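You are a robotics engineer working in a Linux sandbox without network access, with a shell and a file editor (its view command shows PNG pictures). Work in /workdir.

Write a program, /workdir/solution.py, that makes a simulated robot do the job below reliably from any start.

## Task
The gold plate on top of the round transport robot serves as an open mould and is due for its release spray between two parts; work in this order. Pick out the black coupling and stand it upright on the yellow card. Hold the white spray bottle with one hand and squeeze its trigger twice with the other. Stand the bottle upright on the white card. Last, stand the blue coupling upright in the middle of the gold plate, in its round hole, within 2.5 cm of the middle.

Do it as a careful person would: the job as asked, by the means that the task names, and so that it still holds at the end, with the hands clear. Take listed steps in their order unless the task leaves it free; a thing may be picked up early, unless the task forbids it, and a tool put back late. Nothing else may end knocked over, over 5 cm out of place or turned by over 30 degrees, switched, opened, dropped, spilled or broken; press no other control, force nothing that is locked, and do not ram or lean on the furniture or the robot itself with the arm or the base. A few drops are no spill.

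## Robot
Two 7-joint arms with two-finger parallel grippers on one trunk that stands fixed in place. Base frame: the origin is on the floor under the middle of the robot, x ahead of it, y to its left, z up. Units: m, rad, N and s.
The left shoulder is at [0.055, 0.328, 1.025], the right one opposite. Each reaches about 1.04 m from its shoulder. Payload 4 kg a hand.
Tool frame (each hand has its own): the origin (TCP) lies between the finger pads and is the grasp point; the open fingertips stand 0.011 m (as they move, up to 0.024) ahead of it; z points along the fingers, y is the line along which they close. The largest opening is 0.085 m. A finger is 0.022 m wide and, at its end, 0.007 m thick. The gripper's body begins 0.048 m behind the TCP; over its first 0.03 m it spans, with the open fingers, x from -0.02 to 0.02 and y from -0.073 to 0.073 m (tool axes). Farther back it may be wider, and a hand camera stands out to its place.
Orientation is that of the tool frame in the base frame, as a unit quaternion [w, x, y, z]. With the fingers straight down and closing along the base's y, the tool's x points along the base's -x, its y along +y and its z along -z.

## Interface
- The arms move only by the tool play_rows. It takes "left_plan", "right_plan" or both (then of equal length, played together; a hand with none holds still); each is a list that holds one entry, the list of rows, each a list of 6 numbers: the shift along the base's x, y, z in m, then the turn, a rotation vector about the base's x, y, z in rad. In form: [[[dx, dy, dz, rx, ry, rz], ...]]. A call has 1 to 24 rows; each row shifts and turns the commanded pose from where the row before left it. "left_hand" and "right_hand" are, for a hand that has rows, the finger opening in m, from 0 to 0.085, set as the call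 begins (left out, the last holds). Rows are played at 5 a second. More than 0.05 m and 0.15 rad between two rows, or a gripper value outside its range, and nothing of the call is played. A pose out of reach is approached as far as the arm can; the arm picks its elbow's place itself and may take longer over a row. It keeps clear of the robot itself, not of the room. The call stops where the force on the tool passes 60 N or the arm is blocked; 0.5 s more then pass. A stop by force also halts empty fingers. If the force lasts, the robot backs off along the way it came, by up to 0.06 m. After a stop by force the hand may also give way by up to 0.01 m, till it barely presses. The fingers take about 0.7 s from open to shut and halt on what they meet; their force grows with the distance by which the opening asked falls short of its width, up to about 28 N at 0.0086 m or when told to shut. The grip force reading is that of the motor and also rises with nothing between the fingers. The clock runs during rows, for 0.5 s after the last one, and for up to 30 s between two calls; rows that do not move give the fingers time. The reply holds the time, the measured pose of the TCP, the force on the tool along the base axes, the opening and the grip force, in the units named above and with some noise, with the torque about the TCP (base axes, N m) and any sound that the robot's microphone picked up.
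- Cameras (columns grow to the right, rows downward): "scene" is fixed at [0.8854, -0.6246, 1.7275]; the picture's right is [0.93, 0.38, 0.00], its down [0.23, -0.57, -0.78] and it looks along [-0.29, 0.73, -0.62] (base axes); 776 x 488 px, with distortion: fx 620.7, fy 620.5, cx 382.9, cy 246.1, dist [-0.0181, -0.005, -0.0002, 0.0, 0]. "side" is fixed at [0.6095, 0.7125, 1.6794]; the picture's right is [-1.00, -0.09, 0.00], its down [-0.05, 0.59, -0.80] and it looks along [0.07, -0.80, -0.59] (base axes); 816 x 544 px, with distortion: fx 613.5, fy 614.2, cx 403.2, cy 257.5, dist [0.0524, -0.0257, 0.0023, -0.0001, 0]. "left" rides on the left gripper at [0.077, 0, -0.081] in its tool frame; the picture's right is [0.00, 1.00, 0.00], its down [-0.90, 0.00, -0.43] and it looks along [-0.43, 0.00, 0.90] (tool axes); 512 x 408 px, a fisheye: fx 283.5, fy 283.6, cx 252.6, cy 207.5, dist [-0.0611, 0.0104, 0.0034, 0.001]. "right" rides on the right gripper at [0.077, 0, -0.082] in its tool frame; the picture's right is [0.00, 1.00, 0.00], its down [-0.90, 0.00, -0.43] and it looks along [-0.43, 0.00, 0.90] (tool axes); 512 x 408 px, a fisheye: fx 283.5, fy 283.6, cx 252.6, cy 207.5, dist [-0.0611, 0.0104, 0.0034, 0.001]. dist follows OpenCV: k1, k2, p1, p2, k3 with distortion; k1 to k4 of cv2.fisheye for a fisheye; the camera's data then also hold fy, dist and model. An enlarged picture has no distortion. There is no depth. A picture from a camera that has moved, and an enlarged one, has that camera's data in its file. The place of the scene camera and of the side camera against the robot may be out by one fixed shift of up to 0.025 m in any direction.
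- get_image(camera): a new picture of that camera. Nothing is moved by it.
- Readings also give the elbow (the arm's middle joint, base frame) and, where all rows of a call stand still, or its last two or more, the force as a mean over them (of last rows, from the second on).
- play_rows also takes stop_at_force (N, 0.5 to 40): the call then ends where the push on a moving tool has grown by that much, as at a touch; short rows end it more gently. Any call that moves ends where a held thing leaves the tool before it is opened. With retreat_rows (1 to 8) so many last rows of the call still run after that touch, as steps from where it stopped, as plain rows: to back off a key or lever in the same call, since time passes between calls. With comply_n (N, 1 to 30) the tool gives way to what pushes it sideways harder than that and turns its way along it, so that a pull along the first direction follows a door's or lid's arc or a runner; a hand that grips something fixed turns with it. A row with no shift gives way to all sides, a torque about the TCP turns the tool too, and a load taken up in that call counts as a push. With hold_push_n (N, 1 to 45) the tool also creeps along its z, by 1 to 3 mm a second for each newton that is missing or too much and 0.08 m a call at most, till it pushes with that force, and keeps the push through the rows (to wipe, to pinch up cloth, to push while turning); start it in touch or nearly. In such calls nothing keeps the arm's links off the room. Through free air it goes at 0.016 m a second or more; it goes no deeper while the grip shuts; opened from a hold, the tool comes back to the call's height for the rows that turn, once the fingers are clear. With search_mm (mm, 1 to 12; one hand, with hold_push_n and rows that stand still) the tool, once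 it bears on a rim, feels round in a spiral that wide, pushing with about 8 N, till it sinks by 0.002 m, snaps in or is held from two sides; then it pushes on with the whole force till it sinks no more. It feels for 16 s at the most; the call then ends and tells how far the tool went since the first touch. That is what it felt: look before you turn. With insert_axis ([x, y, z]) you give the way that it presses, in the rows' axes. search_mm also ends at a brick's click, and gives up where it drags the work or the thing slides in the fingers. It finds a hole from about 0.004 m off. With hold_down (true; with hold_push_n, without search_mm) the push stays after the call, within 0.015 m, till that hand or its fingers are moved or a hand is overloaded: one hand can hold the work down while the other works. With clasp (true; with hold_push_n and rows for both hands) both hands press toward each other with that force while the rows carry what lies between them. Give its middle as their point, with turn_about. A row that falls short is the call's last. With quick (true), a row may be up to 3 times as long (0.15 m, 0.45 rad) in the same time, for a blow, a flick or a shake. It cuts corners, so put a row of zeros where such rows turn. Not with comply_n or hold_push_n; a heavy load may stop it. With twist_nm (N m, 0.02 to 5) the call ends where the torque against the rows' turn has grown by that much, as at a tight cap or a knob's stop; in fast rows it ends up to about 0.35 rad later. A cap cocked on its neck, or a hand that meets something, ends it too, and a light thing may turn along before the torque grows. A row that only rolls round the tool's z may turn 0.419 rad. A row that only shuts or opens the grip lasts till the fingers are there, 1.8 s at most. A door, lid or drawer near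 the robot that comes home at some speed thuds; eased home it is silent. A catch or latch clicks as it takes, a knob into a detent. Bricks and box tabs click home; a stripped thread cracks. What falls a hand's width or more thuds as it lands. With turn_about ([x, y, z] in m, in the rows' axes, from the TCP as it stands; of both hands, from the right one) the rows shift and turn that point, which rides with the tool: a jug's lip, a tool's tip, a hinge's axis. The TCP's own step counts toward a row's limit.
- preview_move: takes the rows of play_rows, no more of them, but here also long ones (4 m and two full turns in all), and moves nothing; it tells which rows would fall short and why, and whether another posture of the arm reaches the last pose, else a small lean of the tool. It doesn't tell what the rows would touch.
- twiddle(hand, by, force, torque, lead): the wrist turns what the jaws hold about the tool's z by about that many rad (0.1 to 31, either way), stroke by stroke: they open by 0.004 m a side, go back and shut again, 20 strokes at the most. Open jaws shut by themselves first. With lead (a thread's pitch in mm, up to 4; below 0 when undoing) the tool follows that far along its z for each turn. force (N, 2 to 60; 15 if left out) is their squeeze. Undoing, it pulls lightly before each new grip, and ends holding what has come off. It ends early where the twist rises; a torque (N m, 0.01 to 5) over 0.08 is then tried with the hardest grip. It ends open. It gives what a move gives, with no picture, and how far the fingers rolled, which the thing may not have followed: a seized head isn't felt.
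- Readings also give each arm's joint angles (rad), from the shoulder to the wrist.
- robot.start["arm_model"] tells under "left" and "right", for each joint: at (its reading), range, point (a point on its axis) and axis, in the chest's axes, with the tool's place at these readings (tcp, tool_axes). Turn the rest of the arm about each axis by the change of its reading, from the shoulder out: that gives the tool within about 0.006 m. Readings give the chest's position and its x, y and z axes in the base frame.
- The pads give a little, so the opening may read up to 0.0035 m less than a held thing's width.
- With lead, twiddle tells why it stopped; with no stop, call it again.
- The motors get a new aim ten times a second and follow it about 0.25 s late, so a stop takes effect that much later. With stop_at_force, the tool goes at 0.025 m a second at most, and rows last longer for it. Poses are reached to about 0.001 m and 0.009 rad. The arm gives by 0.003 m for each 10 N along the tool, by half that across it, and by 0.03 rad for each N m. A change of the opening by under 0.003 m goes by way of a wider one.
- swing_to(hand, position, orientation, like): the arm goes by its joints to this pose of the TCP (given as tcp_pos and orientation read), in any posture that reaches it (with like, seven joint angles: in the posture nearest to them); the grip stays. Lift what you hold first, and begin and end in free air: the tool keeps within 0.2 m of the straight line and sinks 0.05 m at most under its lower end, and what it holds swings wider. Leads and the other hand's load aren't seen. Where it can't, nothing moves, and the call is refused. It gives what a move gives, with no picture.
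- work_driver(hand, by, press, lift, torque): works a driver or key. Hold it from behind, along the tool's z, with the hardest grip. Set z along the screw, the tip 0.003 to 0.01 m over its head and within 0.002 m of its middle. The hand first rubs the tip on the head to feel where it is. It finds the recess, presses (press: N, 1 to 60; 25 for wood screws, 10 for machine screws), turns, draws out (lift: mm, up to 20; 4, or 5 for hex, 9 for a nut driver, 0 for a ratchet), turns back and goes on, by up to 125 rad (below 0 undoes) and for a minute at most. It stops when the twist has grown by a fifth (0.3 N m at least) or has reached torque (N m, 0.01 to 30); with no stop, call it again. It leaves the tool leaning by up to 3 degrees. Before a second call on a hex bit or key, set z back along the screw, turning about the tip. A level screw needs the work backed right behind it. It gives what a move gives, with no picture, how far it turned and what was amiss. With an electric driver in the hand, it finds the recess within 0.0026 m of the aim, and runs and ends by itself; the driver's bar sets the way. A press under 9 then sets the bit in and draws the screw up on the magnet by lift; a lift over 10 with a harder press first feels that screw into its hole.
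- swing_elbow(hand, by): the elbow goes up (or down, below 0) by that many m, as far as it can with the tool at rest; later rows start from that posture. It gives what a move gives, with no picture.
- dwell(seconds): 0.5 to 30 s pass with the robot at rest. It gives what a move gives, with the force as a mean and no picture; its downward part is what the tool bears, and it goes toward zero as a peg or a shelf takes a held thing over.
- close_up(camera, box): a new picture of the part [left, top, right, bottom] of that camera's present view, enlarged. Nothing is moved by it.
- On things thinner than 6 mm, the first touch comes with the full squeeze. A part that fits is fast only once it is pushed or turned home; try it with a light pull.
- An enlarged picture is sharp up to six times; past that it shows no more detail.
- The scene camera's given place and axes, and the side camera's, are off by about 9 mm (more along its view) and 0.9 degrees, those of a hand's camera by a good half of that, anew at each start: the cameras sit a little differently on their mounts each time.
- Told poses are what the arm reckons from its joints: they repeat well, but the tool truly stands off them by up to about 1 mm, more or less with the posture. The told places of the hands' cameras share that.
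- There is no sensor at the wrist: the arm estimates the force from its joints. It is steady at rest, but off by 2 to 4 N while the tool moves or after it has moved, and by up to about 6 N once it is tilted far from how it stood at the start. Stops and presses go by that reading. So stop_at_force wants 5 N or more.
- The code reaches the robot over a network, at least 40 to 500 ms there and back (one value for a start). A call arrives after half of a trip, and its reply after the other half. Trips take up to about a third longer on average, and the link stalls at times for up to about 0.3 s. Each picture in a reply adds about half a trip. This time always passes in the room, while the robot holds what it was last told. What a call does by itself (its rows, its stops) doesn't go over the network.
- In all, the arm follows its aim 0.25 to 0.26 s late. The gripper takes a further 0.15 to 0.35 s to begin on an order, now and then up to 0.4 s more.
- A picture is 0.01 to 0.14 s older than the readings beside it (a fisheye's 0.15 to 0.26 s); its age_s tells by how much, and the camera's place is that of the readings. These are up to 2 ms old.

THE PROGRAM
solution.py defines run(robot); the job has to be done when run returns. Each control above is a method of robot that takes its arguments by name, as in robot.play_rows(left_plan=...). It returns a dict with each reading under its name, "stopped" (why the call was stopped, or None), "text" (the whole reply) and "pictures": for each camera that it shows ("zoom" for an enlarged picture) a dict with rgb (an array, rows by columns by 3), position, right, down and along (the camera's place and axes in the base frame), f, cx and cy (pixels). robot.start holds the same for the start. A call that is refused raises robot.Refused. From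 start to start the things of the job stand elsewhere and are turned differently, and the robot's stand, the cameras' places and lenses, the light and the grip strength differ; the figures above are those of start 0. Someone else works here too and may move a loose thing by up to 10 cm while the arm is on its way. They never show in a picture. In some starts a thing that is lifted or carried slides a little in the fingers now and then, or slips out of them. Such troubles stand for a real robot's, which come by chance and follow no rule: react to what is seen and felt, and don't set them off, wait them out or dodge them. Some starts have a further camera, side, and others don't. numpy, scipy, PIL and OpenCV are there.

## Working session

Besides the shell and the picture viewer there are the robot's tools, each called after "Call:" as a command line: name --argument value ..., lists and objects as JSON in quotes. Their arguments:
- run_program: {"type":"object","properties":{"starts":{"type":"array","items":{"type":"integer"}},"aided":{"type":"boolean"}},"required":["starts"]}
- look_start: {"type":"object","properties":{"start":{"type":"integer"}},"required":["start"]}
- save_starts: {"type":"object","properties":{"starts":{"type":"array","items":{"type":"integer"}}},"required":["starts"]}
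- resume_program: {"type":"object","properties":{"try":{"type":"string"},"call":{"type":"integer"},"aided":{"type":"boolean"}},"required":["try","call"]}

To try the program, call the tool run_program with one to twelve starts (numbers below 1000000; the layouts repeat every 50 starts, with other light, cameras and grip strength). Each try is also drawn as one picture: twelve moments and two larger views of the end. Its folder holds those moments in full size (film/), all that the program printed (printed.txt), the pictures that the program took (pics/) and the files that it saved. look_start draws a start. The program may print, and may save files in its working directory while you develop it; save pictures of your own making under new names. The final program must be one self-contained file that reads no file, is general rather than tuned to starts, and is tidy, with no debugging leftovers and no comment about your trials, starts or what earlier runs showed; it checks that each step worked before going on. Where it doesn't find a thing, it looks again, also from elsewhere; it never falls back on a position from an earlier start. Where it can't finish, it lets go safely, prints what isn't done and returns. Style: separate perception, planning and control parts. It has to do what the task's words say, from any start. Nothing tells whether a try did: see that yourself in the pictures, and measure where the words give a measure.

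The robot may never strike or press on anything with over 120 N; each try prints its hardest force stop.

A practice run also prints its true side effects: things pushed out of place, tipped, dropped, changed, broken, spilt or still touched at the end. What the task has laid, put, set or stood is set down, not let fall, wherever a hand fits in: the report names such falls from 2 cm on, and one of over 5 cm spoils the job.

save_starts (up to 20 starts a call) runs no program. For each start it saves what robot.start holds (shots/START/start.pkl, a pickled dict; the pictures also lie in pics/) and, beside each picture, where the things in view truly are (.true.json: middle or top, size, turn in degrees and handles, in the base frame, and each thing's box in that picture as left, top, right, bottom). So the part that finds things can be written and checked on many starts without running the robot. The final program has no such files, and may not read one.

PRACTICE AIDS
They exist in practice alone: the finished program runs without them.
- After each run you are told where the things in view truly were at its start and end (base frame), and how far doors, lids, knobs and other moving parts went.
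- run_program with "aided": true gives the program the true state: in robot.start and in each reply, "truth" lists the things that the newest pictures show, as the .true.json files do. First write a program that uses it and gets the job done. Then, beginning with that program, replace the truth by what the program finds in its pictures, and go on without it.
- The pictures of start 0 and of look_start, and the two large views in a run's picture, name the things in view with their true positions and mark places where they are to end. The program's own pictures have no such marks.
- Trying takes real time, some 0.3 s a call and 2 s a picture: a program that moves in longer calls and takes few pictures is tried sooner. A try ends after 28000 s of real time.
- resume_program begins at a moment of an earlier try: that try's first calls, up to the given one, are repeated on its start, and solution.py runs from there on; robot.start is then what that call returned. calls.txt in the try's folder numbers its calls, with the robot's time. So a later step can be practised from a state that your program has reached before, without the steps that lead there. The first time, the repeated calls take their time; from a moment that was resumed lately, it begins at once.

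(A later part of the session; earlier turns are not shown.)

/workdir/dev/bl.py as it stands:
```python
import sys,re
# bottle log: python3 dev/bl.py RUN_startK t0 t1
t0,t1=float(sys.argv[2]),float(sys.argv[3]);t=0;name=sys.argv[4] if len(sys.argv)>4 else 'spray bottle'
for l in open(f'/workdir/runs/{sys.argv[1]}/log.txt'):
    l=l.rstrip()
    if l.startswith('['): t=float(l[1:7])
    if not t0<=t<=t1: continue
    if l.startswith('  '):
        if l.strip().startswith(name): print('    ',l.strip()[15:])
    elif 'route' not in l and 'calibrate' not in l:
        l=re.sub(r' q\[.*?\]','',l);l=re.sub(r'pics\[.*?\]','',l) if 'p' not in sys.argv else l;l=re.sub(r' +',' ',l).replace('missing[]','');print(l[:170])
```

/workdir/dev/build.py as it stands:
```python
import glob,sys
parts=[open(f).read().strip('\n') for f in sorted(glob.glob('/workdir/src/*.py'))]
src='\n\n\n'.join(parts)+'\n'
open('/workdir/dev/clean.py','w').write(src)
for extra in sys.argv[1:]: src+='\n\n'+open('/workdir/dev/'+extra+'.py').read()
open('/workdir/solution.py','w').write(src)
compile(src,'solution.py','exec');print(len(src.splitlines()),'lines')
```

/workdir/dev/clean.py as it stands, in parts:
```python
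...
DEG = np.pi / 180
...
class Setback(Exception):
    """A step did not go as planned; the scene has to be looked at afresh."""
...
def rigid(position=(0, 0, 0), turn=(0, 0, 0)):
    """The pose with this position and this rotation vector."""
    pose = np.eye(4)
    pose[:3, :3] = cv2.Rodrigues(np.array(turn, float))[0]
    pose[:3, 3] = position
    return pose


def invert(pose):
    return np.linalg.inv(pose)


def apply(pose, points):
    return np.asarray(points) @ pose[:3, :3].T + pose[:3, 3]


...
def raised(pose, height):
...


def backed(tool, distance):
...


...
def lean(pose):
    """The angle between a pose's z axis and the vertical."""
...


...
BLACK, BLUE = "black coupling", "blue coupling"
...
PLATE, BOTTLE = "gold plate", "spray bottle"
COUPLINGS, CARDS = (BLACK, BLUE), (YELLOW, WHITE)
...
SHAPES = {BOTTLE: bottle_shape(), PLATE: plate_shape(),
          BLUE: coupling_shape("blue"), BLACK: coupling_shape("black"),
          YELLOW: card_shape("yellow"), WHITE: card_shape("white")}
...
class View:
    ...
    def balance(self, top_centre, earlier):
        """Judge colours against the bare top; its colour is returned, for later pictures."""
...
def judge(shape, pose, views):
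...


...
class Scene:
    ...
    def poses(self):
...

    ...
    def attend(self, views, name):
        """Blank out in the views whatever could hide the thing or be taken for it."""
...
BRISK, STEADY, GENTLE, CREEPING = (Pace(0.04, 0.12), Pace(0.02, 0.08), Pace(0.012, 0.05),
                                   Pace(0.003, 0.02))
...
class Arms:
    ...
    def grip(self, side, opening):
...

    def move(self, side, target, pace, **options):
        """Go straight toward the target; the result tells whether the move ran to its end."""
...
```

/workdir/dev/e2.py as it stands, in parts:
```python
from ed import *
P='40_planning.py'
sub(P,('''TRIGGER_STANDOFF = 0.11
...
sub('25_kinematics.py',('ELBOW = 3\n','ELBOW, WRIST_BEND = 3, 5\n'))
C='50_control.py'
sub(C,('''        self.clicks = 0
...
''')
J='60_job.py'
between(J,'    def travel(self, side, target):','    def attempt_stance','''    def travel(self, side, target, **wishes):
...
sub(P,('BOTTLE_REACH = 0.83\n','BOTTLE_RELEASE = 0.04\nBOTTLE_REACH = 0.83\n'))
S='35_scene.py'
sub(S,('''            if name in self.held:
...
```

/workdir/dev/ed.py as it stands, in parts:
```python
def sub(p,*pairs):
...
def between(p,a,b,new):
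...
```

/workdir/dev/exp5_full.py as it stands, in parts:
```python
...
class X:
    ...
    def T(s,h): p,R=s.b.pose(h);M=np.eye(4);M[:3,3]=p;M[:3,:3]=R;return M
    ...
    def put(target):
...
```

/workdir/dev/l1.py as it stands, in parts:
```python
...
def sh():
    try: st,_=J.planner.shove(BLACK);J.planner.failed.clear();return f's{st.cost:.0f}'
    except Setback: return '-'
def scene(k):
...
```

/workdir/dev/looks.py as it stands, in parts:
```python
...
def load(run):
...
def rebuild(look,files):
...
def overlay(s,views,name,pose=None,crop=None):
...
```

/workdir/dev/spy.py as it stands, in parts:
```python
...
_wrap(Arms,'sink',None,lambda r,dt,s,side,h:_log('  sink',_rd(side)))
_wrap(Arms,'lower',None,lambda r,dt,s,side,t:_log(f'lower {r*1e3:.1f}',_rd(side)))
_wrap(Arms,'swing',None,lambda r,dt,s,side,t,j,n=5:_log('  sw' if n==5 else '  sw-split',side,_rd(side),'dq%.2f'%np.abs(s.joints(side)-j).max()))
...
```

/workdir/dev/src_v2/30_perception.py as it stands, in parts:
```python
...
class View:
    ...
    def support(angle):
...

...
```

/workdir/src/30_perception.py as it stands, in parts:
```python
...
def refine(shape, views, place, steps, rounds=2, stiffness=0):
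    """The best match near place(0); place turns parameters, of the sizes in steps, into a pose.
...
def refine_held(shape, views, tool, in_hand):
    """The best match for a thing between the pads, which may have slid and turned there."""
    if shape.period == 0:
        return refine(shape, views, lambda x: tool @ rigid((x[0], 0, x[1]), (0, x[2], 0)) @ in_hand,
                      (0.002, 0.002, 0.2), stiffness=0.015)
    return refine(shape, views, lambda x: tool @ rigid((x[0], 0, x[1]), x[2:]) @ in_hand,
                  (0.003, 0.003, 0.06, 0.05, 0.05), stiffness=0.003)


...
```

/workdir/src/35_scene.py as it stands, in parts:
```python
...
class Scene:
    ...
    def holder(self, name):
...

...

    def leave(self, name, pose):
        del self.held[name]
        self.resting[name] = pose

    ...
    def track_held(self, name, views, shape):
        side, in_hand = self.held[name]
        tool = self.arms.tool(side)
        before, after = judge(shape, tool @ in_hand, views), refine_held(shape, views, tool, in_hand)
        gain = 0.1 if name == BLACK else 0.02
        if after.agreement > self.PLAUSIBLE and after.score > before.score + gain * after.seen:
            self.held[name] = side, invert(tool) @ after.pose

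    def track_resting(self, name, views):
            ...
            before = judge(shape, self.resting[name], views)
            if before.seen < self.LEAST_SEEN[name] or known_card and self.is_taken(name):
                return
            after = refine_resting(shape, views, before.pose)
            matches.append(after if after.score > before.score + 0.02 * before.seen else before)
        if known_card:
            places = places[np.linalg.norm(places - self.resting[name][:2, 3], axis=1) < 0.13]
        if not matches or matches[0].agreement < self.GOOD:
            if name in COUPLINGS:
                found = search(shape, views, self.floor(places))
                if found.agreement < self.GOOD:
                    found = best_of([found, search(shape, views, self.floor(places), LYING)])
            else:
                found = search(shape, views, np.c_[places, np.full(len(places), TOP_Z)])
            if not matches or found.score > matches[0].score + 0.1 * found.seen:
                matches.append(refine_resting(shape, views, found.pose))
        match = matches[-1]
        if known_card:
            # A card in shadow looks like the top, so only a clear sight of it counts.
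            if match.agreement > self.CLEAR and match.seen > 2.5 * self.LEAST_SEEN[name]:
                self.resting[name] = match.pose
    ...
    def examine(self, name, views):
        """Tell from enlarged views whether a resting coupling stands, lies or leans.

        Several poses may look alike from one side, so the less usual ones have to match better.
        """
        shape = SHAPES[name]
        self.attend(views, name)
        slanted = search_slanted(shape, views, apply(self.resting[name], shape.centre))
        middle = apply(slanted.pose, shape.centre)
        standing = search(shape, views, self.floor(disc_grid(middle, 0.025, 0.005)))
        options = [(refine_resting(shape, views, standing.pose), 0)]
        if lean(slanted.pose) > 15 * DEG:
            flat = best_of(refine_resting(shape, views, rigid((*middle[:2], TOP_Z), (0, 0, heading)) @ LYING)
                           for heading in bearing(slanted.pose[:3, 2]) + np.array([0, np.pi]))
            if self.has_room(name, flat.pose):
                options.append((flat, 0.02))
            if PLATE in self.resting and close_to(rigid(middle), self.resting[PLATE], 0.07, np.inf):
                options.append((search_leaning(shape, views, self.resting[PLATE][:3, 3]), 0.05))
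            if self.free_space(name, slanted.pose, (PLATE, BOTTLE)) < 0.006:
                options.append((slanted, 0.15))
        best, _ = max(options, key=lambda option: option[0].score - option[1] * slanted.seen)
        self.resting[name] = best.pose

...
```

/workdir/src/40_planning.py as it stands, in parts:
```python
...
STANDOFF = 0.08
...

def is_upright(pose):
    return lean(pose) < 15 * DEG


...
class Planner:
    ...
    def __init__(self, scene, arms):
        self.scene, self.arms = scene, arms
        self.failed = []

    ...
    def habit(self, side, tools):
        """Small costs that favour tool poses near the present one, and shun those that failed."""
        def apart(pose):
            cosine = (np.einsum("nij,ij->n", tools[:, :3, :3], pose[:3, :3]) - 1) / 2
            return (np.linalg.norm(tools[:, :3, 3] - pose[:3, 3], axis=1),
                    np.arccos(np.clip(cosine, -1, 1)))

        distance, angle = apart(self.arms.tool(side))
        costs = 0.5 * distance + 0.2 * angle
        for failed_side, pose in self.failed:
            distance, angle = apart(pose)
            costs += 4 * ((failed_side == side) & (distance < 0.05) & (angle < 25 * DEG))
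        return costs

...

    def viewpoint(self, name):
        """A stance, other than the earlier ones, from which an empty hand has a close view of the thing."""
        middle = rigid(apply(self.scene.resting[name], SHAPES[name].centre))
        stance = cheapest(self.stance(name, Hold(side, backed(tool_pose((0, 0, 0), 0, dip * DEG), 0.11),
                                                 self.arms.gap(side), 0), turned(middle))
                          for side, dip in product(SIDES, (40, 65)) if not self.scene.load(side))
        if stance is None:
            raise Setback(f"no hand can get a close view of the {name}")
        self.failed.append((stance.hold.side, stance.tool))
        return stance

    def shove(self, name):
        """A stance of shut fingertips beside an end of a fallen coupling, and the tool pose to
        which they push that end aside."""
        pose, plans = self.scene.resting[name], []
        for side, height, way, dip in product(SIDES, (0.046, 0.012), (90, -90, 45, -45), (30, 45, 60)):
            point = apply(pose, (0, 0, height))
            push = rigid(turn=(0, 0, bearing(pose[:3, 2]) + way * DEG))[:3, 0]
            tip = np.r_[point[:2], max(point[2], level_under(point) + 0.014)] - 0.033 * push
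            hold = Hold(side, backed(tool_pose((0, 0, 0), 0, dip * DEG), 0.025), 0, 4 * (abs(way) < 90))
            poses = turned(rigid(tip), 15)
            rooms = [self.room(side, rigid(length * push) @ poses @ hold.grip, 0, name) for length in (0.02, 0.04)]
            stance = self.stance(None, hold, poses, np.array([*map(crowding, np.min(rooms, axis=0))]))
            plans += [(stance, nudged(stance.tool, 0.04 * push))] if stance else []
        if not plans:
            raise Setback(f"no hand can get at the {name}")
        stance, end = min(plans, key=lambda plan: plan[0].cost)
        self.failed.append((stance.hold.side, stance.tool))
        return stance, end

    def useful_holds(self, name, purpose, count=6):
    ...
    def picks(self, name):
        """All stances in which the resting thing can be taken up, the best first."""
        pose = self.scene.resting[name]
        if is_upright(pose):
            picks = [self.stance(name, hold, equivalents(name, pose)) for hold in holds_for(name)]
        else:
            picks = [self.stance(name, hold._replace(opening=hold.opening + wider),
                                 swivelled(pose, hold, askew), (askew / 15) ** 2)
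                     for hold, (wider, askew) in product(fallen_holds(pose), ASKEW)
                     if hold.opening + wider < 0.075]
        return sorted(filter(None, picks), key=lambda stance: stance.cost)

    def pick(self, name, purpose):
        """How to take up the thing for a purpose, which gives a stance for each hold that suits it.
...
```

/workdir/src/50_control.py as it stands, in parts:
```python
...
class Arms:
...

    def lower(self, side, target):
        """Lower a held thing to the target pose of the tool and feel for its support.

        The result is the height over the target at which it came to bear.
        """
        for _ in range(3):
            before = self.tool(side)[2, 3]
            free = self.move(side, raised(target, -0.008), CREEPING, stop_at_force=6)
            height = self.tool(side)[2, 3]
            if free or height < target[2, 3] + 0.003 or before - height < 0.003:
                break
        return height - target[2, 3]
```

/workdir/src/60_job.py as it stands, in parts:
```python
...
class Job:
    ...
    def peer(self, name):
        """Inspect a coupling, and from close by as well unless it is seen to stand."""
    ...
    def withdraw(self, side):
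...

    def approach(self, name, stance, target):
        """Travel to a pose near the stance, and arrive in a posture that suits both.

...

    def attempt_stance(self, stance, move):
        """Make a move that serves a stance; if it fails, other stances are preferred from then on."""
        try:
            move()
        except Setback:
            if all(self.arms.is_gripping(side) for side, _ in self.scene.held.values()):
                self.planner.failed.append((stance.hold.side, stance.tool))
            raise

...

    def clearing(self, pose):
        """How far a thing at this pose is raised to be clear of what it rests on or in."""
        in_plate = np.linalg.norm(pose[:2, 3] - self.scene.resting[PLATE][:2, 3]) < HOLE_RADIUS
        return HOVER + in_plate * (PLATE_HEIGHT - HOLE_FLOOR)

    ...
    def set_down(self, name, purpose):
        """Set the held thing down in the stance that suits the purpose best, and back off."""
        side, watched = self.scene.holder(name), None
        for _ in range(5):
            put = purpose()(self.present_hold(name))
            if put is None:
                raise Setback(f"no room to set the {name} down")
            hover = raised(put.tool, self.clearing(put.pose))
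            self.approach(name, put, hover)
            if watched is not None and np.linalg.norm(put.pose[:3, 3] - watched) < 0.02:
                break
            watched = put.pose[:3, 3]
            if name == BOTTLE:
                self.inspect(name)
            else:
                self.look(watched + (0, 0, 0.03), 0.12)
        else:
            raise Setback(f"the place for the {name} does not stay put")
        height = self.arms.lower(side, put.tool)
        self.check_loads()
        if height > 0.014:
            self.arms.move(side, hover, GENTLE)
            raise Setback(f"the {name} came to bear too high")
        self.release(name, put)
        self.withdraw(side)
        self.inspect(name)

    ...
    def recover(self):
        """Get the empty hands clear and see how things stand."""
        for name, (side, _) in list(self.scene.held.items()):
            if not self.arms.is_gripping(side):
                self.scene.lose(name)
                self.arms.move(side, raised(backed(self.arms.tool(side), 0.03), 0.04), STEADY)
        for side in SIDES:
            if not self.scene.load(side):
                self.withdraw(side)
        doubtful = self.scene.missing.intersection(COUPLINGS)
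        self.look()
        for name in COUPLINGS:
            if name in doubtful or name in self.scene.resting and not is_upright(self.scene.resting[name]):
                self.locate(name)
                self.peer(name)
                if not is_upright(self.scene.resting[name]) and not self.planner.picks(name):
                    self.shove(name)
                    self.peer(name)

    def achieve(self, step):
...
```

```bash
cd /workdir && python3 dev/bl.py 029_start0 80 400 "black coupling" | grep -v " sw \|look#" | cut -c1-165 | head -90; grep "gold plate  " runs/029_start0/log.txt | awk '{print $3,$4,$5,$NF}' | uniq | head -20
```

```text
[ 88.0] grip right 0.0 [ 0.35 -0.34 1.43] gap0.0 f20.2 F[2.4, -0.8, 1.0]
       [0.772 0.089 1.055] a0.69 seen24 e+5,-0,-0 lean43/44
[ 106.0] examine black coupling [0.79 0.106 1.099] axis[-0.34 -0.23 -0.91] 1.4s
       [0.789 0.11  1.099] a0.75 seen34 e-0,-1,-1 lean156/44
[ 117.0] examine black coupling [0.765 0.09 1.059] axis[0.74 0.47 0.49] 1.6s
[ 126.3] === tipped -28
[ 126.3] pick black coupling left [0.791 0.114 1.096] h-13 dip50 x0.6 grip[-17. -0. 46.] c15.1 | park left [0.593 0.213 1.071] h-73 dip75 x0.2 grip[-17. -0. 46.] c7.
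[ 136.6] grip left 0.057999999999999996 [0.35 0.34 1.43] gap0.0583 f0.1 F[3.0, 0.9, 0.4]
       [0.765 0.09  1.059] a0.76 seen35 e+3,+1,-2 lean60/44
[ 141.4] examine black coupling [0.767 0.092 1.055] axis[0.55 0.39 0.74] 1.5s
[ 141.4] pick black coupling left [0.784 0.113 1.099] h-17 dip50 x0.6 grip[-13. 0. 48.] c16.9 | park left [0.646 0.242 1.067] h-45 dip82 x-0.1 grip[-13. 0. 48.] c6.9
[ 155.4] at left [0.784 0.114 1.098] gap0.0583 f0.0 F[1.2, 0.5, 1.3]
[ 157.4] grip left 0.0 [0.784 0.114 1.1 ] gap0.0385 f27.9 F[4.5, 0.6, 2.5]
[ 158.9] at left [0.784 0.113 1.144] gap0.0385 f27.5 F[2.4, 2.8, -0.5]
[ 162.3] !! SETBACK in swing the left arm did not arrive: stopped (left hand): the held thing left the tool; the commanded pose is now the measured one
       [0.71  0.068 1.054] a0.70 seen14 e+4,-2,-12 lean90/120
       [0.71  0.068 1.054] a0.68 seen28 e+4,-2,-12 lean90/120
[ 171.1] examine black coupling [0.701 0.08 1.078] axis[-0.76 -0.12 -0.64] 1.2s
       [0.701 0.081 1.078] a0.84 seen36 e+1,-1,-6 lean129/120
[ 180.7] examine black coupling [0.7 0.082 1.077] axis[-0.73 -0.25 -0.63] 1.5s
[ 193.1] grip left 0.0 [0.35 0.34 1.43] gap0.0 f22.3 F[2.0, 1.0, 2.0]
       [0.694 0.078 1.077] a0.80 seen30 e+0,-1,-4 lean129/113
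[ 216.5] examine black coupling [0.699 0.081 1.054] axis[-0.66 -0.75 0. ] 1.2s
       [0.699 0.081 1.054] a0.74 seen36 e+0,-2,-10 lean90/113
[ 225.4] examine black coupling [0.663 0.042 1.054] axis[0.68 0.73 0. ] 1.1s
[ 233.1] pick black coupling right [0.664 0.051 1.068] h10 dip50 x0.6 grip[-14. -0. 5.] c21.8 | park right [ 0.501 -0.068 1.068] h105 dip50 x0.6 grip[-14. -0. 5.] c7
[ 242.1] grip right 0.052 [ 0.35 -0.34 1.43] gap0.0528 f0.0 F[2.5, -2.4, 0.9]
       [0.663 0.042 1.054] a0.77 seen36 e+2,-0,-10 lean90/113
[ 248.7] examine black coupling [0.662 0.044 1.054] axis[0.8 0.6 0. ] 1.1s
[ 248.7] pick black coupling right [0.664 0.052 1.068] h7 dip50 x0.6 grip[-14. 0. 5.] c31.0 | park right [0.55 0.206 1.068] h90 dip50 x0.6 grip[-14. 0. 5.] c8.2 7.7s
[ 261.4] at right [0.614 0.046 1.13 ] gap0.0528 f0.1 F[2.5, -0.3, -0.4]
[ 265.3] at right [0.664 0.052 1.069] gap0.0528 f0.1 F[1.7, -0.8, -0.5]
[ 267.4] grip right 0.0 [0.661 0.054 1.07 ] gap0.0288 f27.3 F[-2.4, -0.5, 0.2]
[ 269.6] at right [0.661 0.055 1.094] gap0.0288 f27.4 F[1.5, -1.1, -1.0]
     H [0.55  0.193 1.082] a0.68 seen34 e+1,+1,-16 lean109/115
[ 287.9] lower 0.5 [0.55 0.206 1.07 ] gap0.0288 f27.7 F[0.6, -2.8, 0.7] stop:stopped in row 11 (right hand): the force on the tool changed by as much as was asked; t
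[ 289.4] grip right 0.043 [0.55 0.206 1.07 ] gap0.0431 f0.0 F[0.5, -2.9, -0.2]
[ 291.5] at right [0.55 0.136 1.111] gap0.0431 f0.1 F[0.8, -2.1, -1.8]
       [0.556 0.22  1.054] a0.69 seen33 e-2,-5,-0 lean90/85
[ 295.8] examine black coupling [0.558 0.276 1.054] axis[-0.06 -1. 0. ] 1.1s
[ 295.8] pick black coupling right [0.554 0.23 1.068] h79 dip50 x0.6 grip[-14. -0. 46.] c3.0 | park right [0.548 0.269 1.086] h80 dip40 x-0.8 grip[-14. -0. 46.] c3.7
[ 302.5] grip right 0.039999999999999994 [ 0.35 -0.34 1.43] gap0.0405 f0.1 F[2.0, -2.0, -0.1]
       [0.558 0.276 1.054] a0.83 seen38 e-1,-4,-0 lean90/85
[ 306.9] examine black coupling [0.559 0.276 1.054] axis[-0.07 -1. 0. ] 1.0s
[ 306.9] pick black coupling right [0.555 0.23 1.068] h78 dip50 x0.6 grip[-14. -0. 46.] c2.5 | park right [0.538 0.276 1.086] h30 dip40 x-0.8 grip[-14. -0. 46.] c3.3
[ 314.8] at right [0.545 0.18 1.13 ] gap0.0405 f0.0 F[1.5, -2.1, -0.9]
[ 318.7] at right [0.555 0.23 1.067] gap0.0405 f0.2 F[1.2, -3.3, -0.5]
[ 320.2] grip right 0.0 [0.554 0.23 1.068] gap0.0299 f27.6 F[1.5, -2.8, -0.6]
[ 321.6] at right [0.555 0.23 1.092] gap0.0299 f27.8 F[1.4, -2.1, -3.0]
[ 324.7] !! SETBACK in swing the right arm did not arrive: stopped (right hand): the held thing left the tool; the commanded pose is now the measured one
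       [0.49  0.266 1.054] a0.81 seen13 e+1,-3,-0 lean90/85
       [0.49  0.266 1.054] a0.84 seen25 e+1,-3,-0 lean90/85
[ 333.4] examine black coupling [0.49 0.265 1.054] axis[ 0.15 -0.99 0. ] 0.9s
       [0.487 0.266 1.054] a0.87 seen28 e+1,-2,-0 lean90/85
[ 342.2] examine black coupling [0.487 0.266 1.054] axis[ 0.24 -0.97 0. ] 0.9s
[ 350.1] pick black coupling right [0.497 0.221 1.068] h96 dip50 x0.6 grip[-14. -0. 46.] c3.0 | park right [0.548 0.269 1.086] h80 dip40 x-0.8 grip[-14. -0. 46.] c3.
[ 357.3] grip right 0.039999999999999994 [ 0.35 -0.34 1.43] gap0.04 f0.1 F[2.2, -1.4, -0.1]
       [0.487 0.266 1.054] a0.84 seen29 e+1,-2,-0 lean90/85
[ 361.9] examine black coupling [0.488 0.266 1.054] axis[ 0.22 -0.98 0. ] 1.5s
[ 361.9] pick black coupling right [0.497 0.221 1.068] h95 dip50 x0.6 grip[-14. -0. 46.] c2.4 | park right [0.538 0.276 1.086] h30 dip40 x-0.8 grip[-14. -0. 46.] c3.
[ 372.6] at right [0.5 0.169 1.129] gap0.04 f0.1 F[1.9, -1.5, -1.7]
[ 376.4] at right [0.497 0.22 1.068] gap0.04 f0.2 F[1.9, -3.0, -1.7]
[ 377.9] grip right 0.0 [0.497 0.22 1.068] gap0.0299 f27.9 F[0.3, -1.9, -1.0]
[ 379.2] at right [0.497 0.22 1.093] gap0.0299 f27.5 F[1.5, -1.4, -3.8]
     H [0.55  0.283 1.064] a0.35 seen28 e+1,-0,+1 lean0/5
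[ 390.6] at right [0.538 0.277 1.112] gap0.0299 f27.9 F[1.4, -1.0, -1.2]
[ 393.7] lower 2.2 [0.538 0.276 1.089] gap0.0299 f27.5 F[1.8, -1.8, 0.2] stop:stopped in row 12 (right hand): the force on the tool changed by as much as was asked; 
[ 395.1] grip right 0.043 [0.538 0.276 1.089] gap0.0431 f0.0 F[1.6, -0.6, 0.3]
[ 397.2] at right [0.485 0.245 1.141] gap0.0431 f0.1 F[3.4, -0.3, -1.4]
[0.765 0.095 1.04 e+1,-2,+0
[0.765 0.095 1.04 e+0,-2,+0
[0.77 0.09 1.04] e-0,-2,-0
[0.774 0.089 1.04 e+1,-2,+1
[0.773 0.087 1.04 e+1,-3,-1
```

```bash
cd /workdir && python3 dev/bl.py 029_start0 400 480 "black coupling" | grep -v " sw " | cut -c1-150 | head -40; grep "yellow card  " runs/029_start0/log.txt | awk '{print $3,$4,$5,$6,$7,$8,$NF}' | uniq | tail -8; grep "look#" runs/029_start0/log.txt | tail -8 | cut -c1-60
```

```text
[ 403.3] look#38 1.0s 
       [0.55  0.283 1.04 ] a0.82 seen33 e-0,-1,+1 lean0/0
[ 403.3] examine black coupling [0.551 0.283 1.04 ] axis[0. 0. 1.] 1.2s
[ 403.3] pick black coupling left [0.551 0.283 1.08 ] h-20 dip50 x0.6 grip[ 0. 0. 40.] c0.4 | park - 0.4s
[ 409.0] grip left 0.043 [0.35 0.34 1.43] gap0.0429 f0.1 F[2.9, 1.7, 0.5]
[ 413.6] look#40 0.6s 
       [0.551 0.284 1.04 ] a0.86 seen35 e+1,-0,+1 lean0/0
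[ 413.6] examine black coupling [0.551 0.284 1.04 ] axis[0. 0. 1.] 0.7s
[ 413.6] pick black coupling left [0.551 0.284 1.08 ] h-20 dip50 x0.6 grip[ 0. 0. 40.] c0.1 | park - 0.3s
[ 417.1] at left [0.503 0.302 1.141] gap0.0429 f0.1 F[2.1, 0.9, 0.5]
[ 421.1] at left [0.55 0.284 1.08 ] gap0.0429 f0.1 F[1.3, 2.1, 0.5]
[ 422.9] grip left 0.0 [0.55 0.284 1.08 ] gap0.0297 f27.6 F[2.8, 0.8, 2.3]
[ 424.1] at left [0.55 0.284 1.105] gap0.0297 f27.9 F[1.9, 1.3, -0.9]
[ 429.1] look#42 0.6s 
     H [0.481 0.149 1.063] a0.70 seen18 e+1,-0,+16 lean0/0
[ 433.1] look#43 0.5s 
     H [0.463 0.124 1.063] a0.76 seen19 e+1,-0,+14 lean1/1
[ 435.5] at left [0.461 0.124 1.113] gap0.0288 f27.6 F[1.4, -0.3, -1.2]
[ 438.8] lower 14.4 [0.462 0.124 1.102] gap0.0288 f27.6 F[2.1, 0.1, 1.2] stop:stopped in row 3 (left hand): the force on the tool changed by as much a
[ 439.7] !! SETBACK in set_down the black coupling came to bear too high
[ 440.9] look#44 0.2s 
     H [0.463 0.125 1.066] a0.83 seen2 e+1,-0,+14 lean0/1
[ 442.3] at left [0.461 0.124 1.113] gap0.0288 f27.9 F[2.0, 1.1, 0.3]
[ 443.5] look#45 0.5s 
     H [0.463 0.123 1.067] a0.76 seen19 e+1,-1,+14 lean0/1
[ 445.9] at left [0.461 0.124 1.113] gap0.0288 f28.1 F[2.3, 0.3, 0.5]
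[ 449.2] lower 14.4 [0.461 0.124 1.102] gap0.0288 f27.7 F[2.1, 1.3, 1.6] stop:stopped in row 3 (left hand): the force on the tool changed by as much a
[ 450.1] !! SETBACK in set_down the black coupling came to bear too high
[ 451.3] look#46 0.2s 
     H [0.463 0.124 1.067] a0.80 seen2 e+2,-1,+13 lean0/1
[ 452.8] at left [0.461 0.124 1.114] gap0.0288 f27.6 F[2.2, 0.5, -2.0]
[ 454.0] look#47 0.6s 
     H [0.463 0.124 1.067] a0.74 seen19 e+1,-1,+14 lean0/1
[ 456.5] at left [0.461 0.124 1.113] gap0.0288 f28.3 F[3.3, 1.2, 0.4]
[ 459.7] lower 14.2 [0.462 0.124 1.102] gap0.0288 f27.6 F[1.8, 0.1, 2.7] stop:stopped in row 3 (left hand): the force on the tool changed by as much a
[ 460.6] !! SETBACK in set_down the black coupling came to bear too high
[ 461.8] look#48 0.1s 
     H [0.463 0.124 1.066] a0.77 seen2 e+2,-1,+14 lean0/1
[ 463.2] at left [0.464 0.125 1.114] gap0.0288 f27.7 F[3.0, 0.6, -1.6]
[ 464.4] look#49 0.5s 
[0.463 0.124 1.04 ] a0.80 seen168 e+0,-0,+0
[0.463 0.124 1.04 ] a0.79 seen151 e+0,-0,+0
[0.463 0.124 1.04 ] a0.75 seen40 e+0,-0,+0
[0.463 0.124 1.04 ] a0.81 seen153 e+0,-0,+0
[0.463 0.124 1.04 ] a0.75 seen40 e+0,-0,+0
[0.463 0.124 1.04 ] a0.81 seen153 e+0,-0,+0
[0.465 0.124 1.04 ] a0.79 seen39 e+2,+0,-1
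[0.465 0.124 1.04 ] a0.81 seen151 e+2,+0,-1
[ 429.1] look#42 pics[78, 79, 80] 0.6s missing[]
[ 433.1] look#43 pics[81, 82, 83] 0.5s missing[]
[ 440.9] look#44 pics[84] 0.2s missing[]
[ 443.5] look#45 pics[85, 86, 87] 0.5s missing[]
[ 451.3] look#46 pics[88] 0.2s missing[]
[ 454.0] look#47 pics[89, 90, 91] 0.6s missing[]
[ 461.8] look#48 pics[92] 0.1s missing[]
[ 464.4] look#49 pics[93, 94, 95] 0.5s missing[]
```

```bash
cd /workdir && python3 dev/build.py >/dev/null && cat > dev/h1.py <<'EOF'
__name__='x';exec(open('/workdir/dev/looks.py').read())
L,F=load(sys.argv[1]);rows=[]
for k in sys.argv[2:]:
    s,views=rebuild(L[int(k)],F)
    for v in views: v.balance(s.top,s.greys.get(v.side))
    name=[n for n in s.held][0];s.attend(views,name);p=s.poses()[name];sh=SHAPES[name]
    for v in views: print(k,v.side,[f"{m.score*1e4:.1f}/{m.seen*1e4:.0f}" for m in (judge(sh,raised(p,-d/1e3),[v]) for d in range(-4,25,4))])
    rows.append(overlay(s,views,name,crop=.06))
w=max(r.shape[1] for r in rows);cv2.imwrite('/workdir/dev/a.png',np.hstack(rows))
EOF
python3 dev/h1.py 029_start0 42 43
```

```text
42 right ['0.8/1', '1.1/1', '1.5/2', '1.7/2', '2.2/3', '2.3/3', '2.4/4', '2.2/4']
42 left ['8.0/15', '9.2/15', '10.4/15', '11.7/15', '13.1/16', '14.5/16', '15.6/16', '15.9/16']
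42 right ['0.5/1', '0.5/1', '0.8/1', '1.1/2', '1.6/2', '2.4/3', '2.2/3', '2.3/4']
43 right ['1.0/1', '1.4/2', '1.6/2', '1.9/3', '2.0/3', '1.9/3', '1.5/4', '1.1/4']
43 left ['8.6/15', '10.0/15', '11.5/15', '12.9/15', '13.5/15', '13.9/16', '14.3/16', '14.7/16']
43 right ['0.5/1', '0.9/1', '1.3/2', '1.6/2', '2.2/2', '2.2/3', '2.1/3', '1.6/4']
```

View /workdir/dev/a.png

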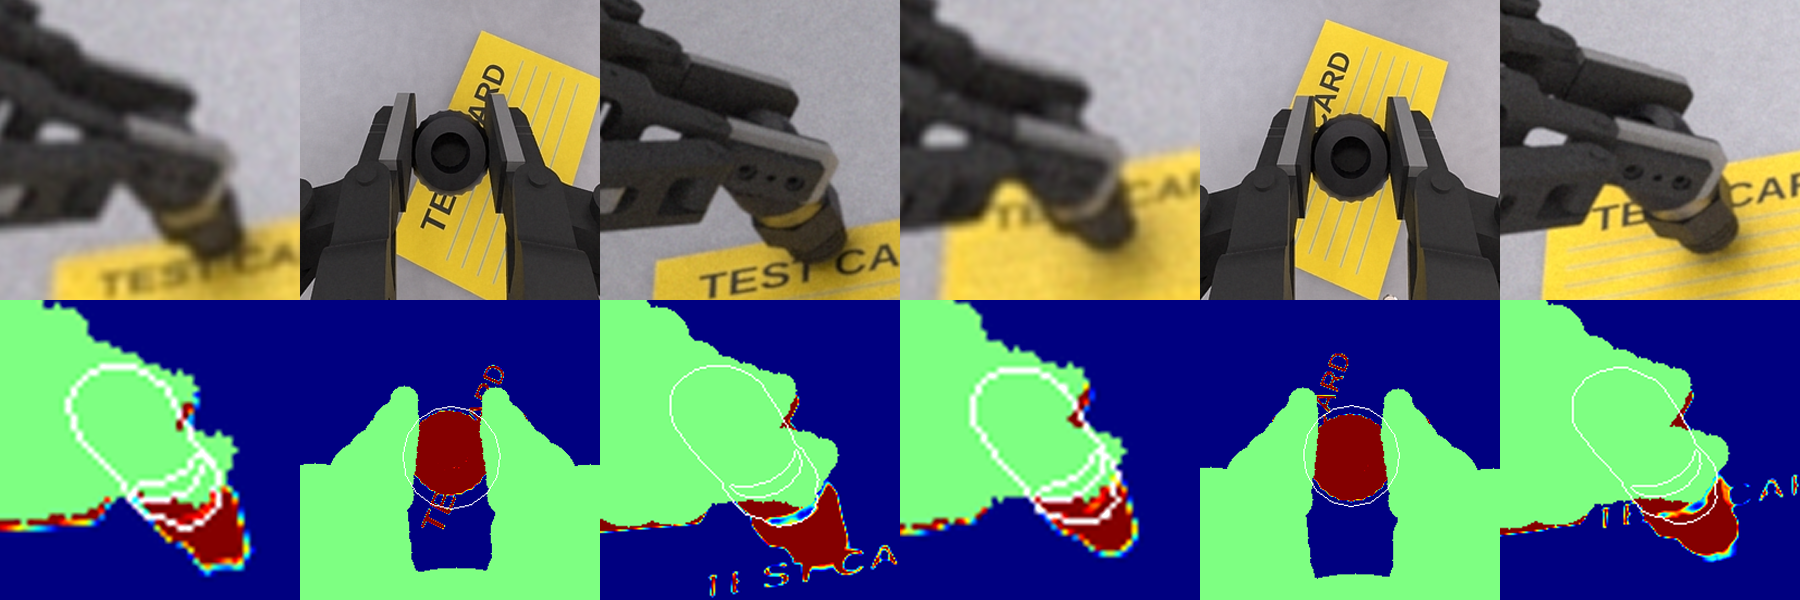

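```bash
cd /workdir && cat > dev/e3.py <<'EOF'
from ed import *
sub('30_perception.py',('''        return refine(shape, views, lambda x: tool @ rigid((x[0], 0, x[1]), (0, x[2], 0)) @ in_hand,
                      (0.002, 0.002, 0.2), stiffness=0.015)''','''        return refine(shape, views, lambda x: rigid((0, 0, -abs(x[3]))) @ tool
                      @ rigid((x[0], 0, x[1]), (0, x[2], 0)) @ in_hand,
                      (0.002, 0.002, 0.2, 0.006), stiffness=0.015)'''))
sub('35_scene.py',('options.append((slanted, 0.15))','options.append((slanted, 0.12))'),
('''    def leave(self, name, pose):''','''    def let_slide(self, name, distance):
        side, in_hand = self.held[name]
        tool = self.arms.tool(side)
        self.held[name] = side, invert(tool) @ raised(tool @ in_hand, -distance)

    def leave(self, name, pose):'''))
sub('40_planning.py',('(askew / 15) ** 2','(askew / 10) ** 2'),
('''        which they push that end aside."""''','''        which they push that end aside; or None."""'''),
('''        if not plans:
            raise Setback(f"no hand can get at the {name}")
        stance, end = min(plans, key=lambda plan: plan[0].cost)
        self.failed.append((stance.hold.side, stance.tool))
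        return stance, end
''','''        return min(plans, key=lambda plan: plan[0].cost, default=None)
'''),
('''    def viewpoint(self, name):''','''    def shun(self, stance):
        """Prefer other stances to this one from now on."""
        self.shunned.append((stance.hold.side, stance.tool))

    def viewpoint(self, name):'''),
('''        self.failed.append((stance.hold.side, stance.tool))
        return stance
''','''        self.shun(stance)
        return stance
'''),
('self.failed = []','self.shunned = []'),
('''        for failed_side, pose in self.failed:''','''        for shunned_side, pose in self.shunned:'''),
('(failed_side == side)','(shunned_side == side)'),
('and shun those that failed.','and not those that are shunned.'))
between('60_job.py','    def shove(self, name):','    def clearing','''    def unwedge(self, name):
        """See how a coupling has fallen, and push it about until a hand can take it squarely."""
        self.peer(name)
        for _ in range(3):
            if is_upright(self.scene.resting[name]) or any(map(is_square, self.planner.picks(name))):
                return
            plan = self.planner.shove(name)
            if plan is None:
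                return
            self.shove(name, *plan)
            self.peer(name)

    def shove(self, name, stance, end):
        side = stance.hold.side
        self.planner.shun(stance)
        self.arms.grip(side, 0.0)
        self.approach(name, stance, backed(stance.tool, STANDOFF))
        if self.arms.move(side, stance.tool, GENTLE, stop_at_force=8):
            self.arms.move(side, end, GENTLE, stop_at_force=6)
        for pose in (stance.tool, backed(stance.tool, STANDOFF)):
            self.arms.move(side, pose, GENTLE)
        self.withdraw(side)

''')
sub('60_job.py',('''                self.peer(name)
                if not is_upright(self.scene.resting[name]) and not self.planner.picks(name):
                    self.shove(name)
                    self.peer(name)
''','''                self.unwedge(name)
'''),
('self.planner.failed.append((stance.hold.side, stance.tool))','self.planner.shun(stance)'),
('''            self.arms.move(side, hover, GENTLE)
            raise Setback(f"the {name} came to bear too high")''','''            if name in COUPLINGS:
                self.scene.let_slide(name, min(height, 0.02))
            self.planner.shun(put)
            self.arms.move(side, raised(hover, height), GENTLE)
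            raise Setback(f"the {name} came to bear too high")'''))
sub('40_planning.py',('''def is_upright(pose):''','''def is_square(pick):
    """Whether the pads close across a fallen coupling nearly at right angles."""
    return pick.hold.opening < 0.05


def is_upright(pose):'''))
EOF
PYTHONPATH=dev python3 dev/e3.py && python3 dev/build.py && cat > dev/h2.py <<'EOF'
__name__='x';exec(open('/workdir/dev/looks.py').read())
import os
# held couplings: error before and after tracking
for d in sys.argv[1:]:
  for dd in sorted(glob.glob(f'/workdir/runs/{d}*')):
    if not os.path.exists(dd+'/looks.pkl'): continue
    L=pickle.load(open(dd+'/looks.pkl','rb'));F=sorted(glob.glob(dd+'/pics/*_zoom.png'));out=[]
    for i,l in enumerate(L):
        names=[n for n in l['held'] if n in COUPLINGS]
        if l['kind']!='update' or not names: continue
        name=names[0];T=[t for t in l['truth'] or [] if t['name']==name]
        if not T: continue
        s,views=rebuild(l,F)
        if not any(v.side==s.holder(name) for v in views): continue
        for v in views: v.balance(s.top,s.greys.get(v.side))
        f=lambda:(apply(s.poses()[name],(0,0,.0275))-T[0]['centre'])*1e3
        e0=f();s.attend(views,name);s.track_held(name,views,SHAPES[name]);e=f()
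        out.append(f"{name[:3]} z{e0[2]:+.0f}>{e[2]:+.0f} xy{np.hypot(*e[:2]):.0f} l{lean(s.poses()[name])/DEG:.0f}/{T[0]['tilt']}")
    print(os.path.basename(dd),' | '.join(out),flush=True)
EOF
sed -i 's/planner.failed/planner.shunned/' dev/l1.py; (python3 dev/h2.py 023 026 > /tmp/a1 2>&1 &); python3 dev/h2.py 027 028 029; sleep 10; cat /tmp/a1
```

```text
2027 lines
027_start22 bla z-0>-2 xy3 l8/1 | blu z+2>-3 xy2 l5/1
027_start23 bla z-0>-0 xy2 l0/0 | blu z+0>-5 xy0 l2/0
027_start3 bla z-0>-0 xy1 l0/1 | blu z+1>-2 xy2 l0/0
028_start0 bla z-0>-0 xy1 l0/3 | bla z-0>-10 xy2 l10/0
028_start3 bla z-2>-2 xy7 l0/31 | bla z+1>+1 xy2 l90/85 | bla z+3>+0 xy2 l3/6 | bla z-0>-0 xy1 l0/0 | bla z+0>+0 xy1 l0/0 | bla z+2>+2 xy2 l0/3 | bla z+1>+1 xy0 l0/0
029_start0 bla z-9>-16 xy2 l109/115 | bla z+1>+1 xy1 l0/5 | bla z+20>+3 xy1 l1/0 | bla z+17>+3 xy0 l2/1 | bla z+14>+2 xy1 l2/1 | bla z+14>+3 xy1 l2/1 | bla z+14>+2 xy1 l3/1
029_start3 bla z-0>+1 xy1 l5/4 | bla z+7>+1 xy2 l4/2
023_start0 bla z-0>-0 xy1 l0/0 | blu z+0>-1 xy1 l3/0
023_start14 bla z-0>-0 xy1 l0/0 | blu z-1>-1 xy1 l0/0
023_start22 
023_start23 bla z-0>-2 xy0 l2/0 | blu z+2>-1 xy1 l6/5 | blu z-0>-5 xy1 l2/0
023_start27 bla z+0>+0 xy1 l0/0
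023_start3 
023_start5 bla z-0>-0 xy1 l0/0
023_start8 bla z-0>-0 xy1 l0/0 | blu z+0>+1 xy2 l6/0
026_start1 bla z-0>-0 xy1 l0/0 | blu z-0>-3 xy1 l2/0
026_start23 bla z+0>-0 xy1 l2/0 | blu z-1>-5 xy1 l3/0
026_start5 bla z-0>-0 xy0 l0/0 | blu z+1>-4 xy0 l4/0
```

```bash
cd /workdir && cat > dev/h3.py <<'EOF'
__name__='x';exec(open('/workdir/dev/looks.py').read())
rows=[]
for run,which in (('028_start0',1),('027_start22',0),('027_start23',1)):
    L,F=load(run);ls=[l for l in L if l['kind']=='update' and any(n in COUPLINGS for n in l['held']) and len(l['views'])>1]
    s,views=rebuild(ls[which],F)
    for v in views: v.balance(s.top,s.greys.get(v.side))
    name=[n for n in s.held][0];s.attend(views,name);p=s.poses()[name];sh=SHAPES[name];s.track_held(name,views,sh);q=s.poses()[name]
    print(run,[(v.side,np.array(judge(sh,p,[v])[1::2])*1e4,np.array(judge(sh,q,[v])[1::2])*1e4) for v in views])
    rows.append(overlay(s,views[1:],name,crop=.05))
cv2.imwrite('/workdir/dev/a.png',np.hstack(rows))
EOF
python3 dev/h3.py
```

```text
028_start0 [('left', array([0.366, 0.892]), array([0.58 , 0.712])), ('left', array([0.365, 0.739]), array([0.457, 0.486])), ('right', array([13.836, 14.549]), array([16.355, 16.406]))]
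027_start22 [('left', array([-0.335,  0.767]), array([-0.252,  0.959])), ('left', array([-0.078,  0.56 ]), array([-0.017,  0.609])), ('right', array([14.09 , 15.963]), array([16.261, 16.442]))]
027_start23 [('right', array([0., 0.]), array([0., 0.])), ('left', array([15.271, 16.05 ]), array([16.092, 16.156])), ('right', array([0., 0.]), array([0., 0.]))]
```

View /workdir/dev/a.png

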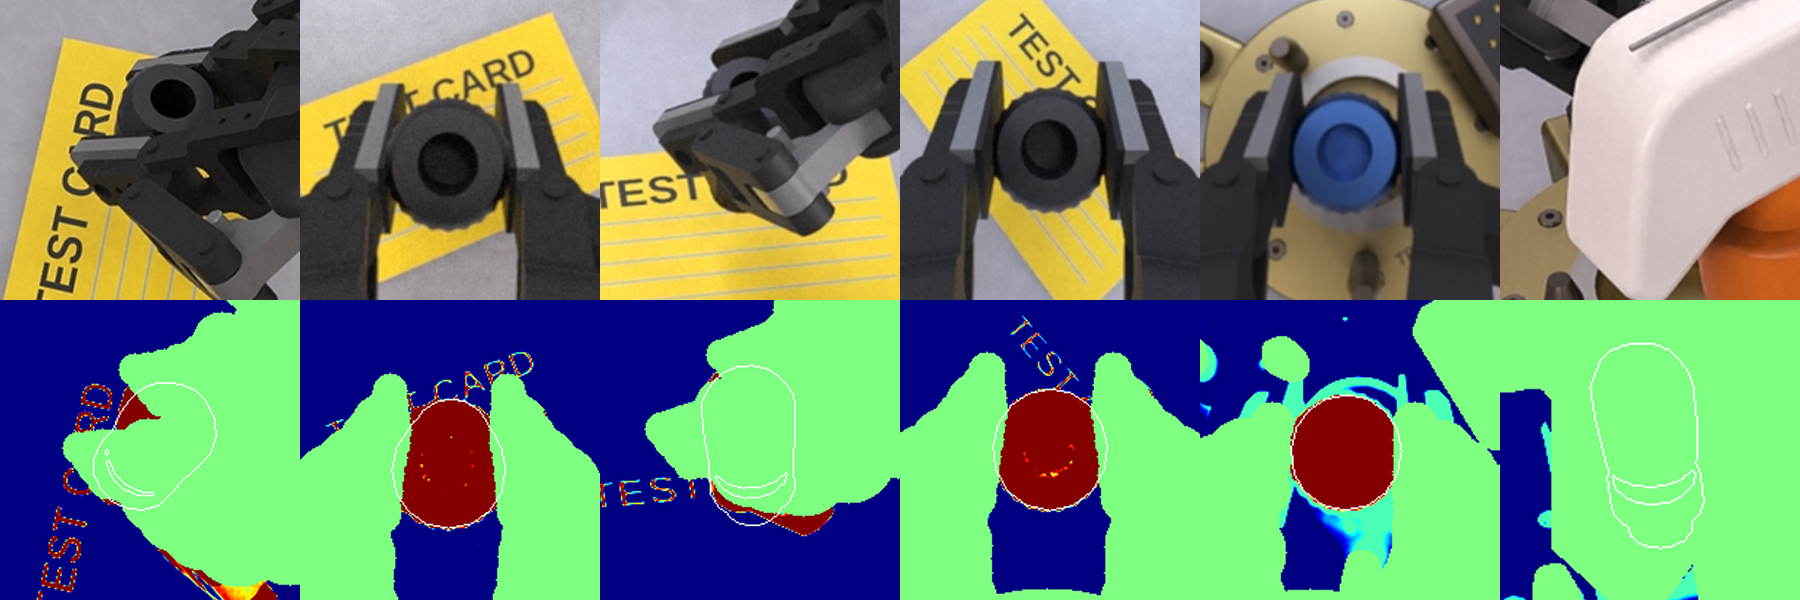

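```bash
cd /workdir && cat > dev/e3.py <<'EOF'
from ed import *
sub('30_perception.py',('(0.002, 0.002, 0.2, 0.006), stiffness=0.015)','(0.002, 0.002, 0.13, 0.006), stiffness=0.015)'))
sub('35_scene.py',('''        gain = 0.1 if name == BLACK else 0.02
        if after.agreement > self.PLAUSIBLE and after.score > before.score + gain * after.seen:
''','''        clearly = name == BOTTLE or after.agreement > before.agreement + 0.11
        if clearly and after.agreement > self.PLAUSIBLE and after.score > before.score + 0.02 * after.seen:
'''))
sub('50_control.py',('''    def lower(self, side, target):
        """Lower a held thing to the target pose of the tool and feel for its support.
''','''    def lower(self, side, target, depth):
        """Lower a held thing toward the target pose of the tool, and by up to this depth beyond,
        and feel for its support.
'''),('raised(target, -0.008)','raised(target, -depth)'))
sub('60_job.py',('self.arms.lower(side, put.tool)','self.arms.lower(side, put.tool, 0.008 if name == BOTTLE else 0.012)'))
EOF
PYTHONPATH=dev python3 dev/e3.py && sed -i "s/lambda r,dt,s,side,t:_log(f'lower/lambda r,dt,s,side,t,d:_log(f'lower/" dev/spy.py && python3 dev/build.py; (python3 dev/h2.py 023 026 > /tmp/a1 2>&1 &); python3 dev/h2.py 027 028 029; sleep 10; cat /tmp/a1
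```

```text
2028 lines
027_start22 bla z-0>-0 xy1 l0/1 | blu z+2>+2 xy1 l0/1
027_start23 bla z-0>-0 xy2 l0/0 | blu z+0>+0 xy1 l0/0
027_start3 bla z-0>-0 xy1 l0/1 | blu z+1>+1 xy1 l0/0
028_start0 bla z-0>-0 xy1 l0/3 | bla z-0>-0 xy2 l0/0
028_start3 bla z-2>-2 xy7 l0/31 | bla z+1>+1 xy2 l90/85 | bla z+3>+3 xy0 l0/6 | bla z-0>-0 xy1 l0/0 | bla z+0>+0 xy1 l0/0 | bla z+2>+2 xy2 l0/3 | bla z+1>+1 xy0 l0/0
029_start0 bla z-9>-15 xy2 l105/115 | bla z+1>+1 xy1 l0/5 | bla z+20>+3 xy1 l2/0 | bla z+17>+3 xy0 l2/1 | bla z+14>+2 xy1 l2/1 | bla z+14>+3 xy1 l2/1 | bla z+14>+1 xy1 l2/1
029_start3 bla z-0>+1 xy1 l5/4 | bla z+7>+7 xy2 l0/2
023_start0 bla z-0>-0 xy1 l0/0 | blu z+0>+0 xy1 l0/0
023_start14 bla z-0>-0 xy1 l0/0 | blu z-1>-1 xy1 l0/0
023_start22 
023_start23 bla z-0>-1 xy0 l1/0 | blu z+2>+2 xy0 l0/5 | blu z-0>-0 xy1 l0/0
023_start27 bla z+0>+0 xy1 l0/0
023_start3 
023_start5 bla z-0>-0 xy1 l0/0
023_start8 bla z-0>-0 xy1 l0/0 | blu z+0>+0 xy1 l0/0
026_start1 bla z-0>-0 xy1 l0/0 | blu z-0>-0 xy1 l0/0
026_start23 bla z+0>+0 xy2 l0/0 | blu z-1>-1 xy1 l0/0
026_start5 bla z-0>-0 xy0 l0/0 | blu z+1>+1 xy0 l0/0
```

```bash
cd /workdir && python3 dev/mock.py 0 12 b && python3 dev/build.py spy few
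```

```text
Setback: the trigger did not go in.
Setback: the trigger did not go in.
0 16s T200 sw27 sig0.039 lim0.30 tilt35 room16 elb1.30  ['squeeze the trigger twice', 'stand the spray bottle on the white card', 'stand the blue coupling on the gold plate'] ('left', array([ 0.22,  0.97,  0.03,  0.71,  1.32, -0.46, -1.32]))
Setback: the trigger did not go in.
Setback: the trigger did not go in.
12 11s T147 sw14 sig0.034 lim0.30 tilt35 room20 elb1.35  ['squeeze the trigger twice', 'stand the spray bottle on the white card', 'stand the blue coupling on the gold plate'] ('left', array([ 0.76,  0.13, -0.04,  1.63, -0.84,  0.33,  0.44]))
2115 lines
```

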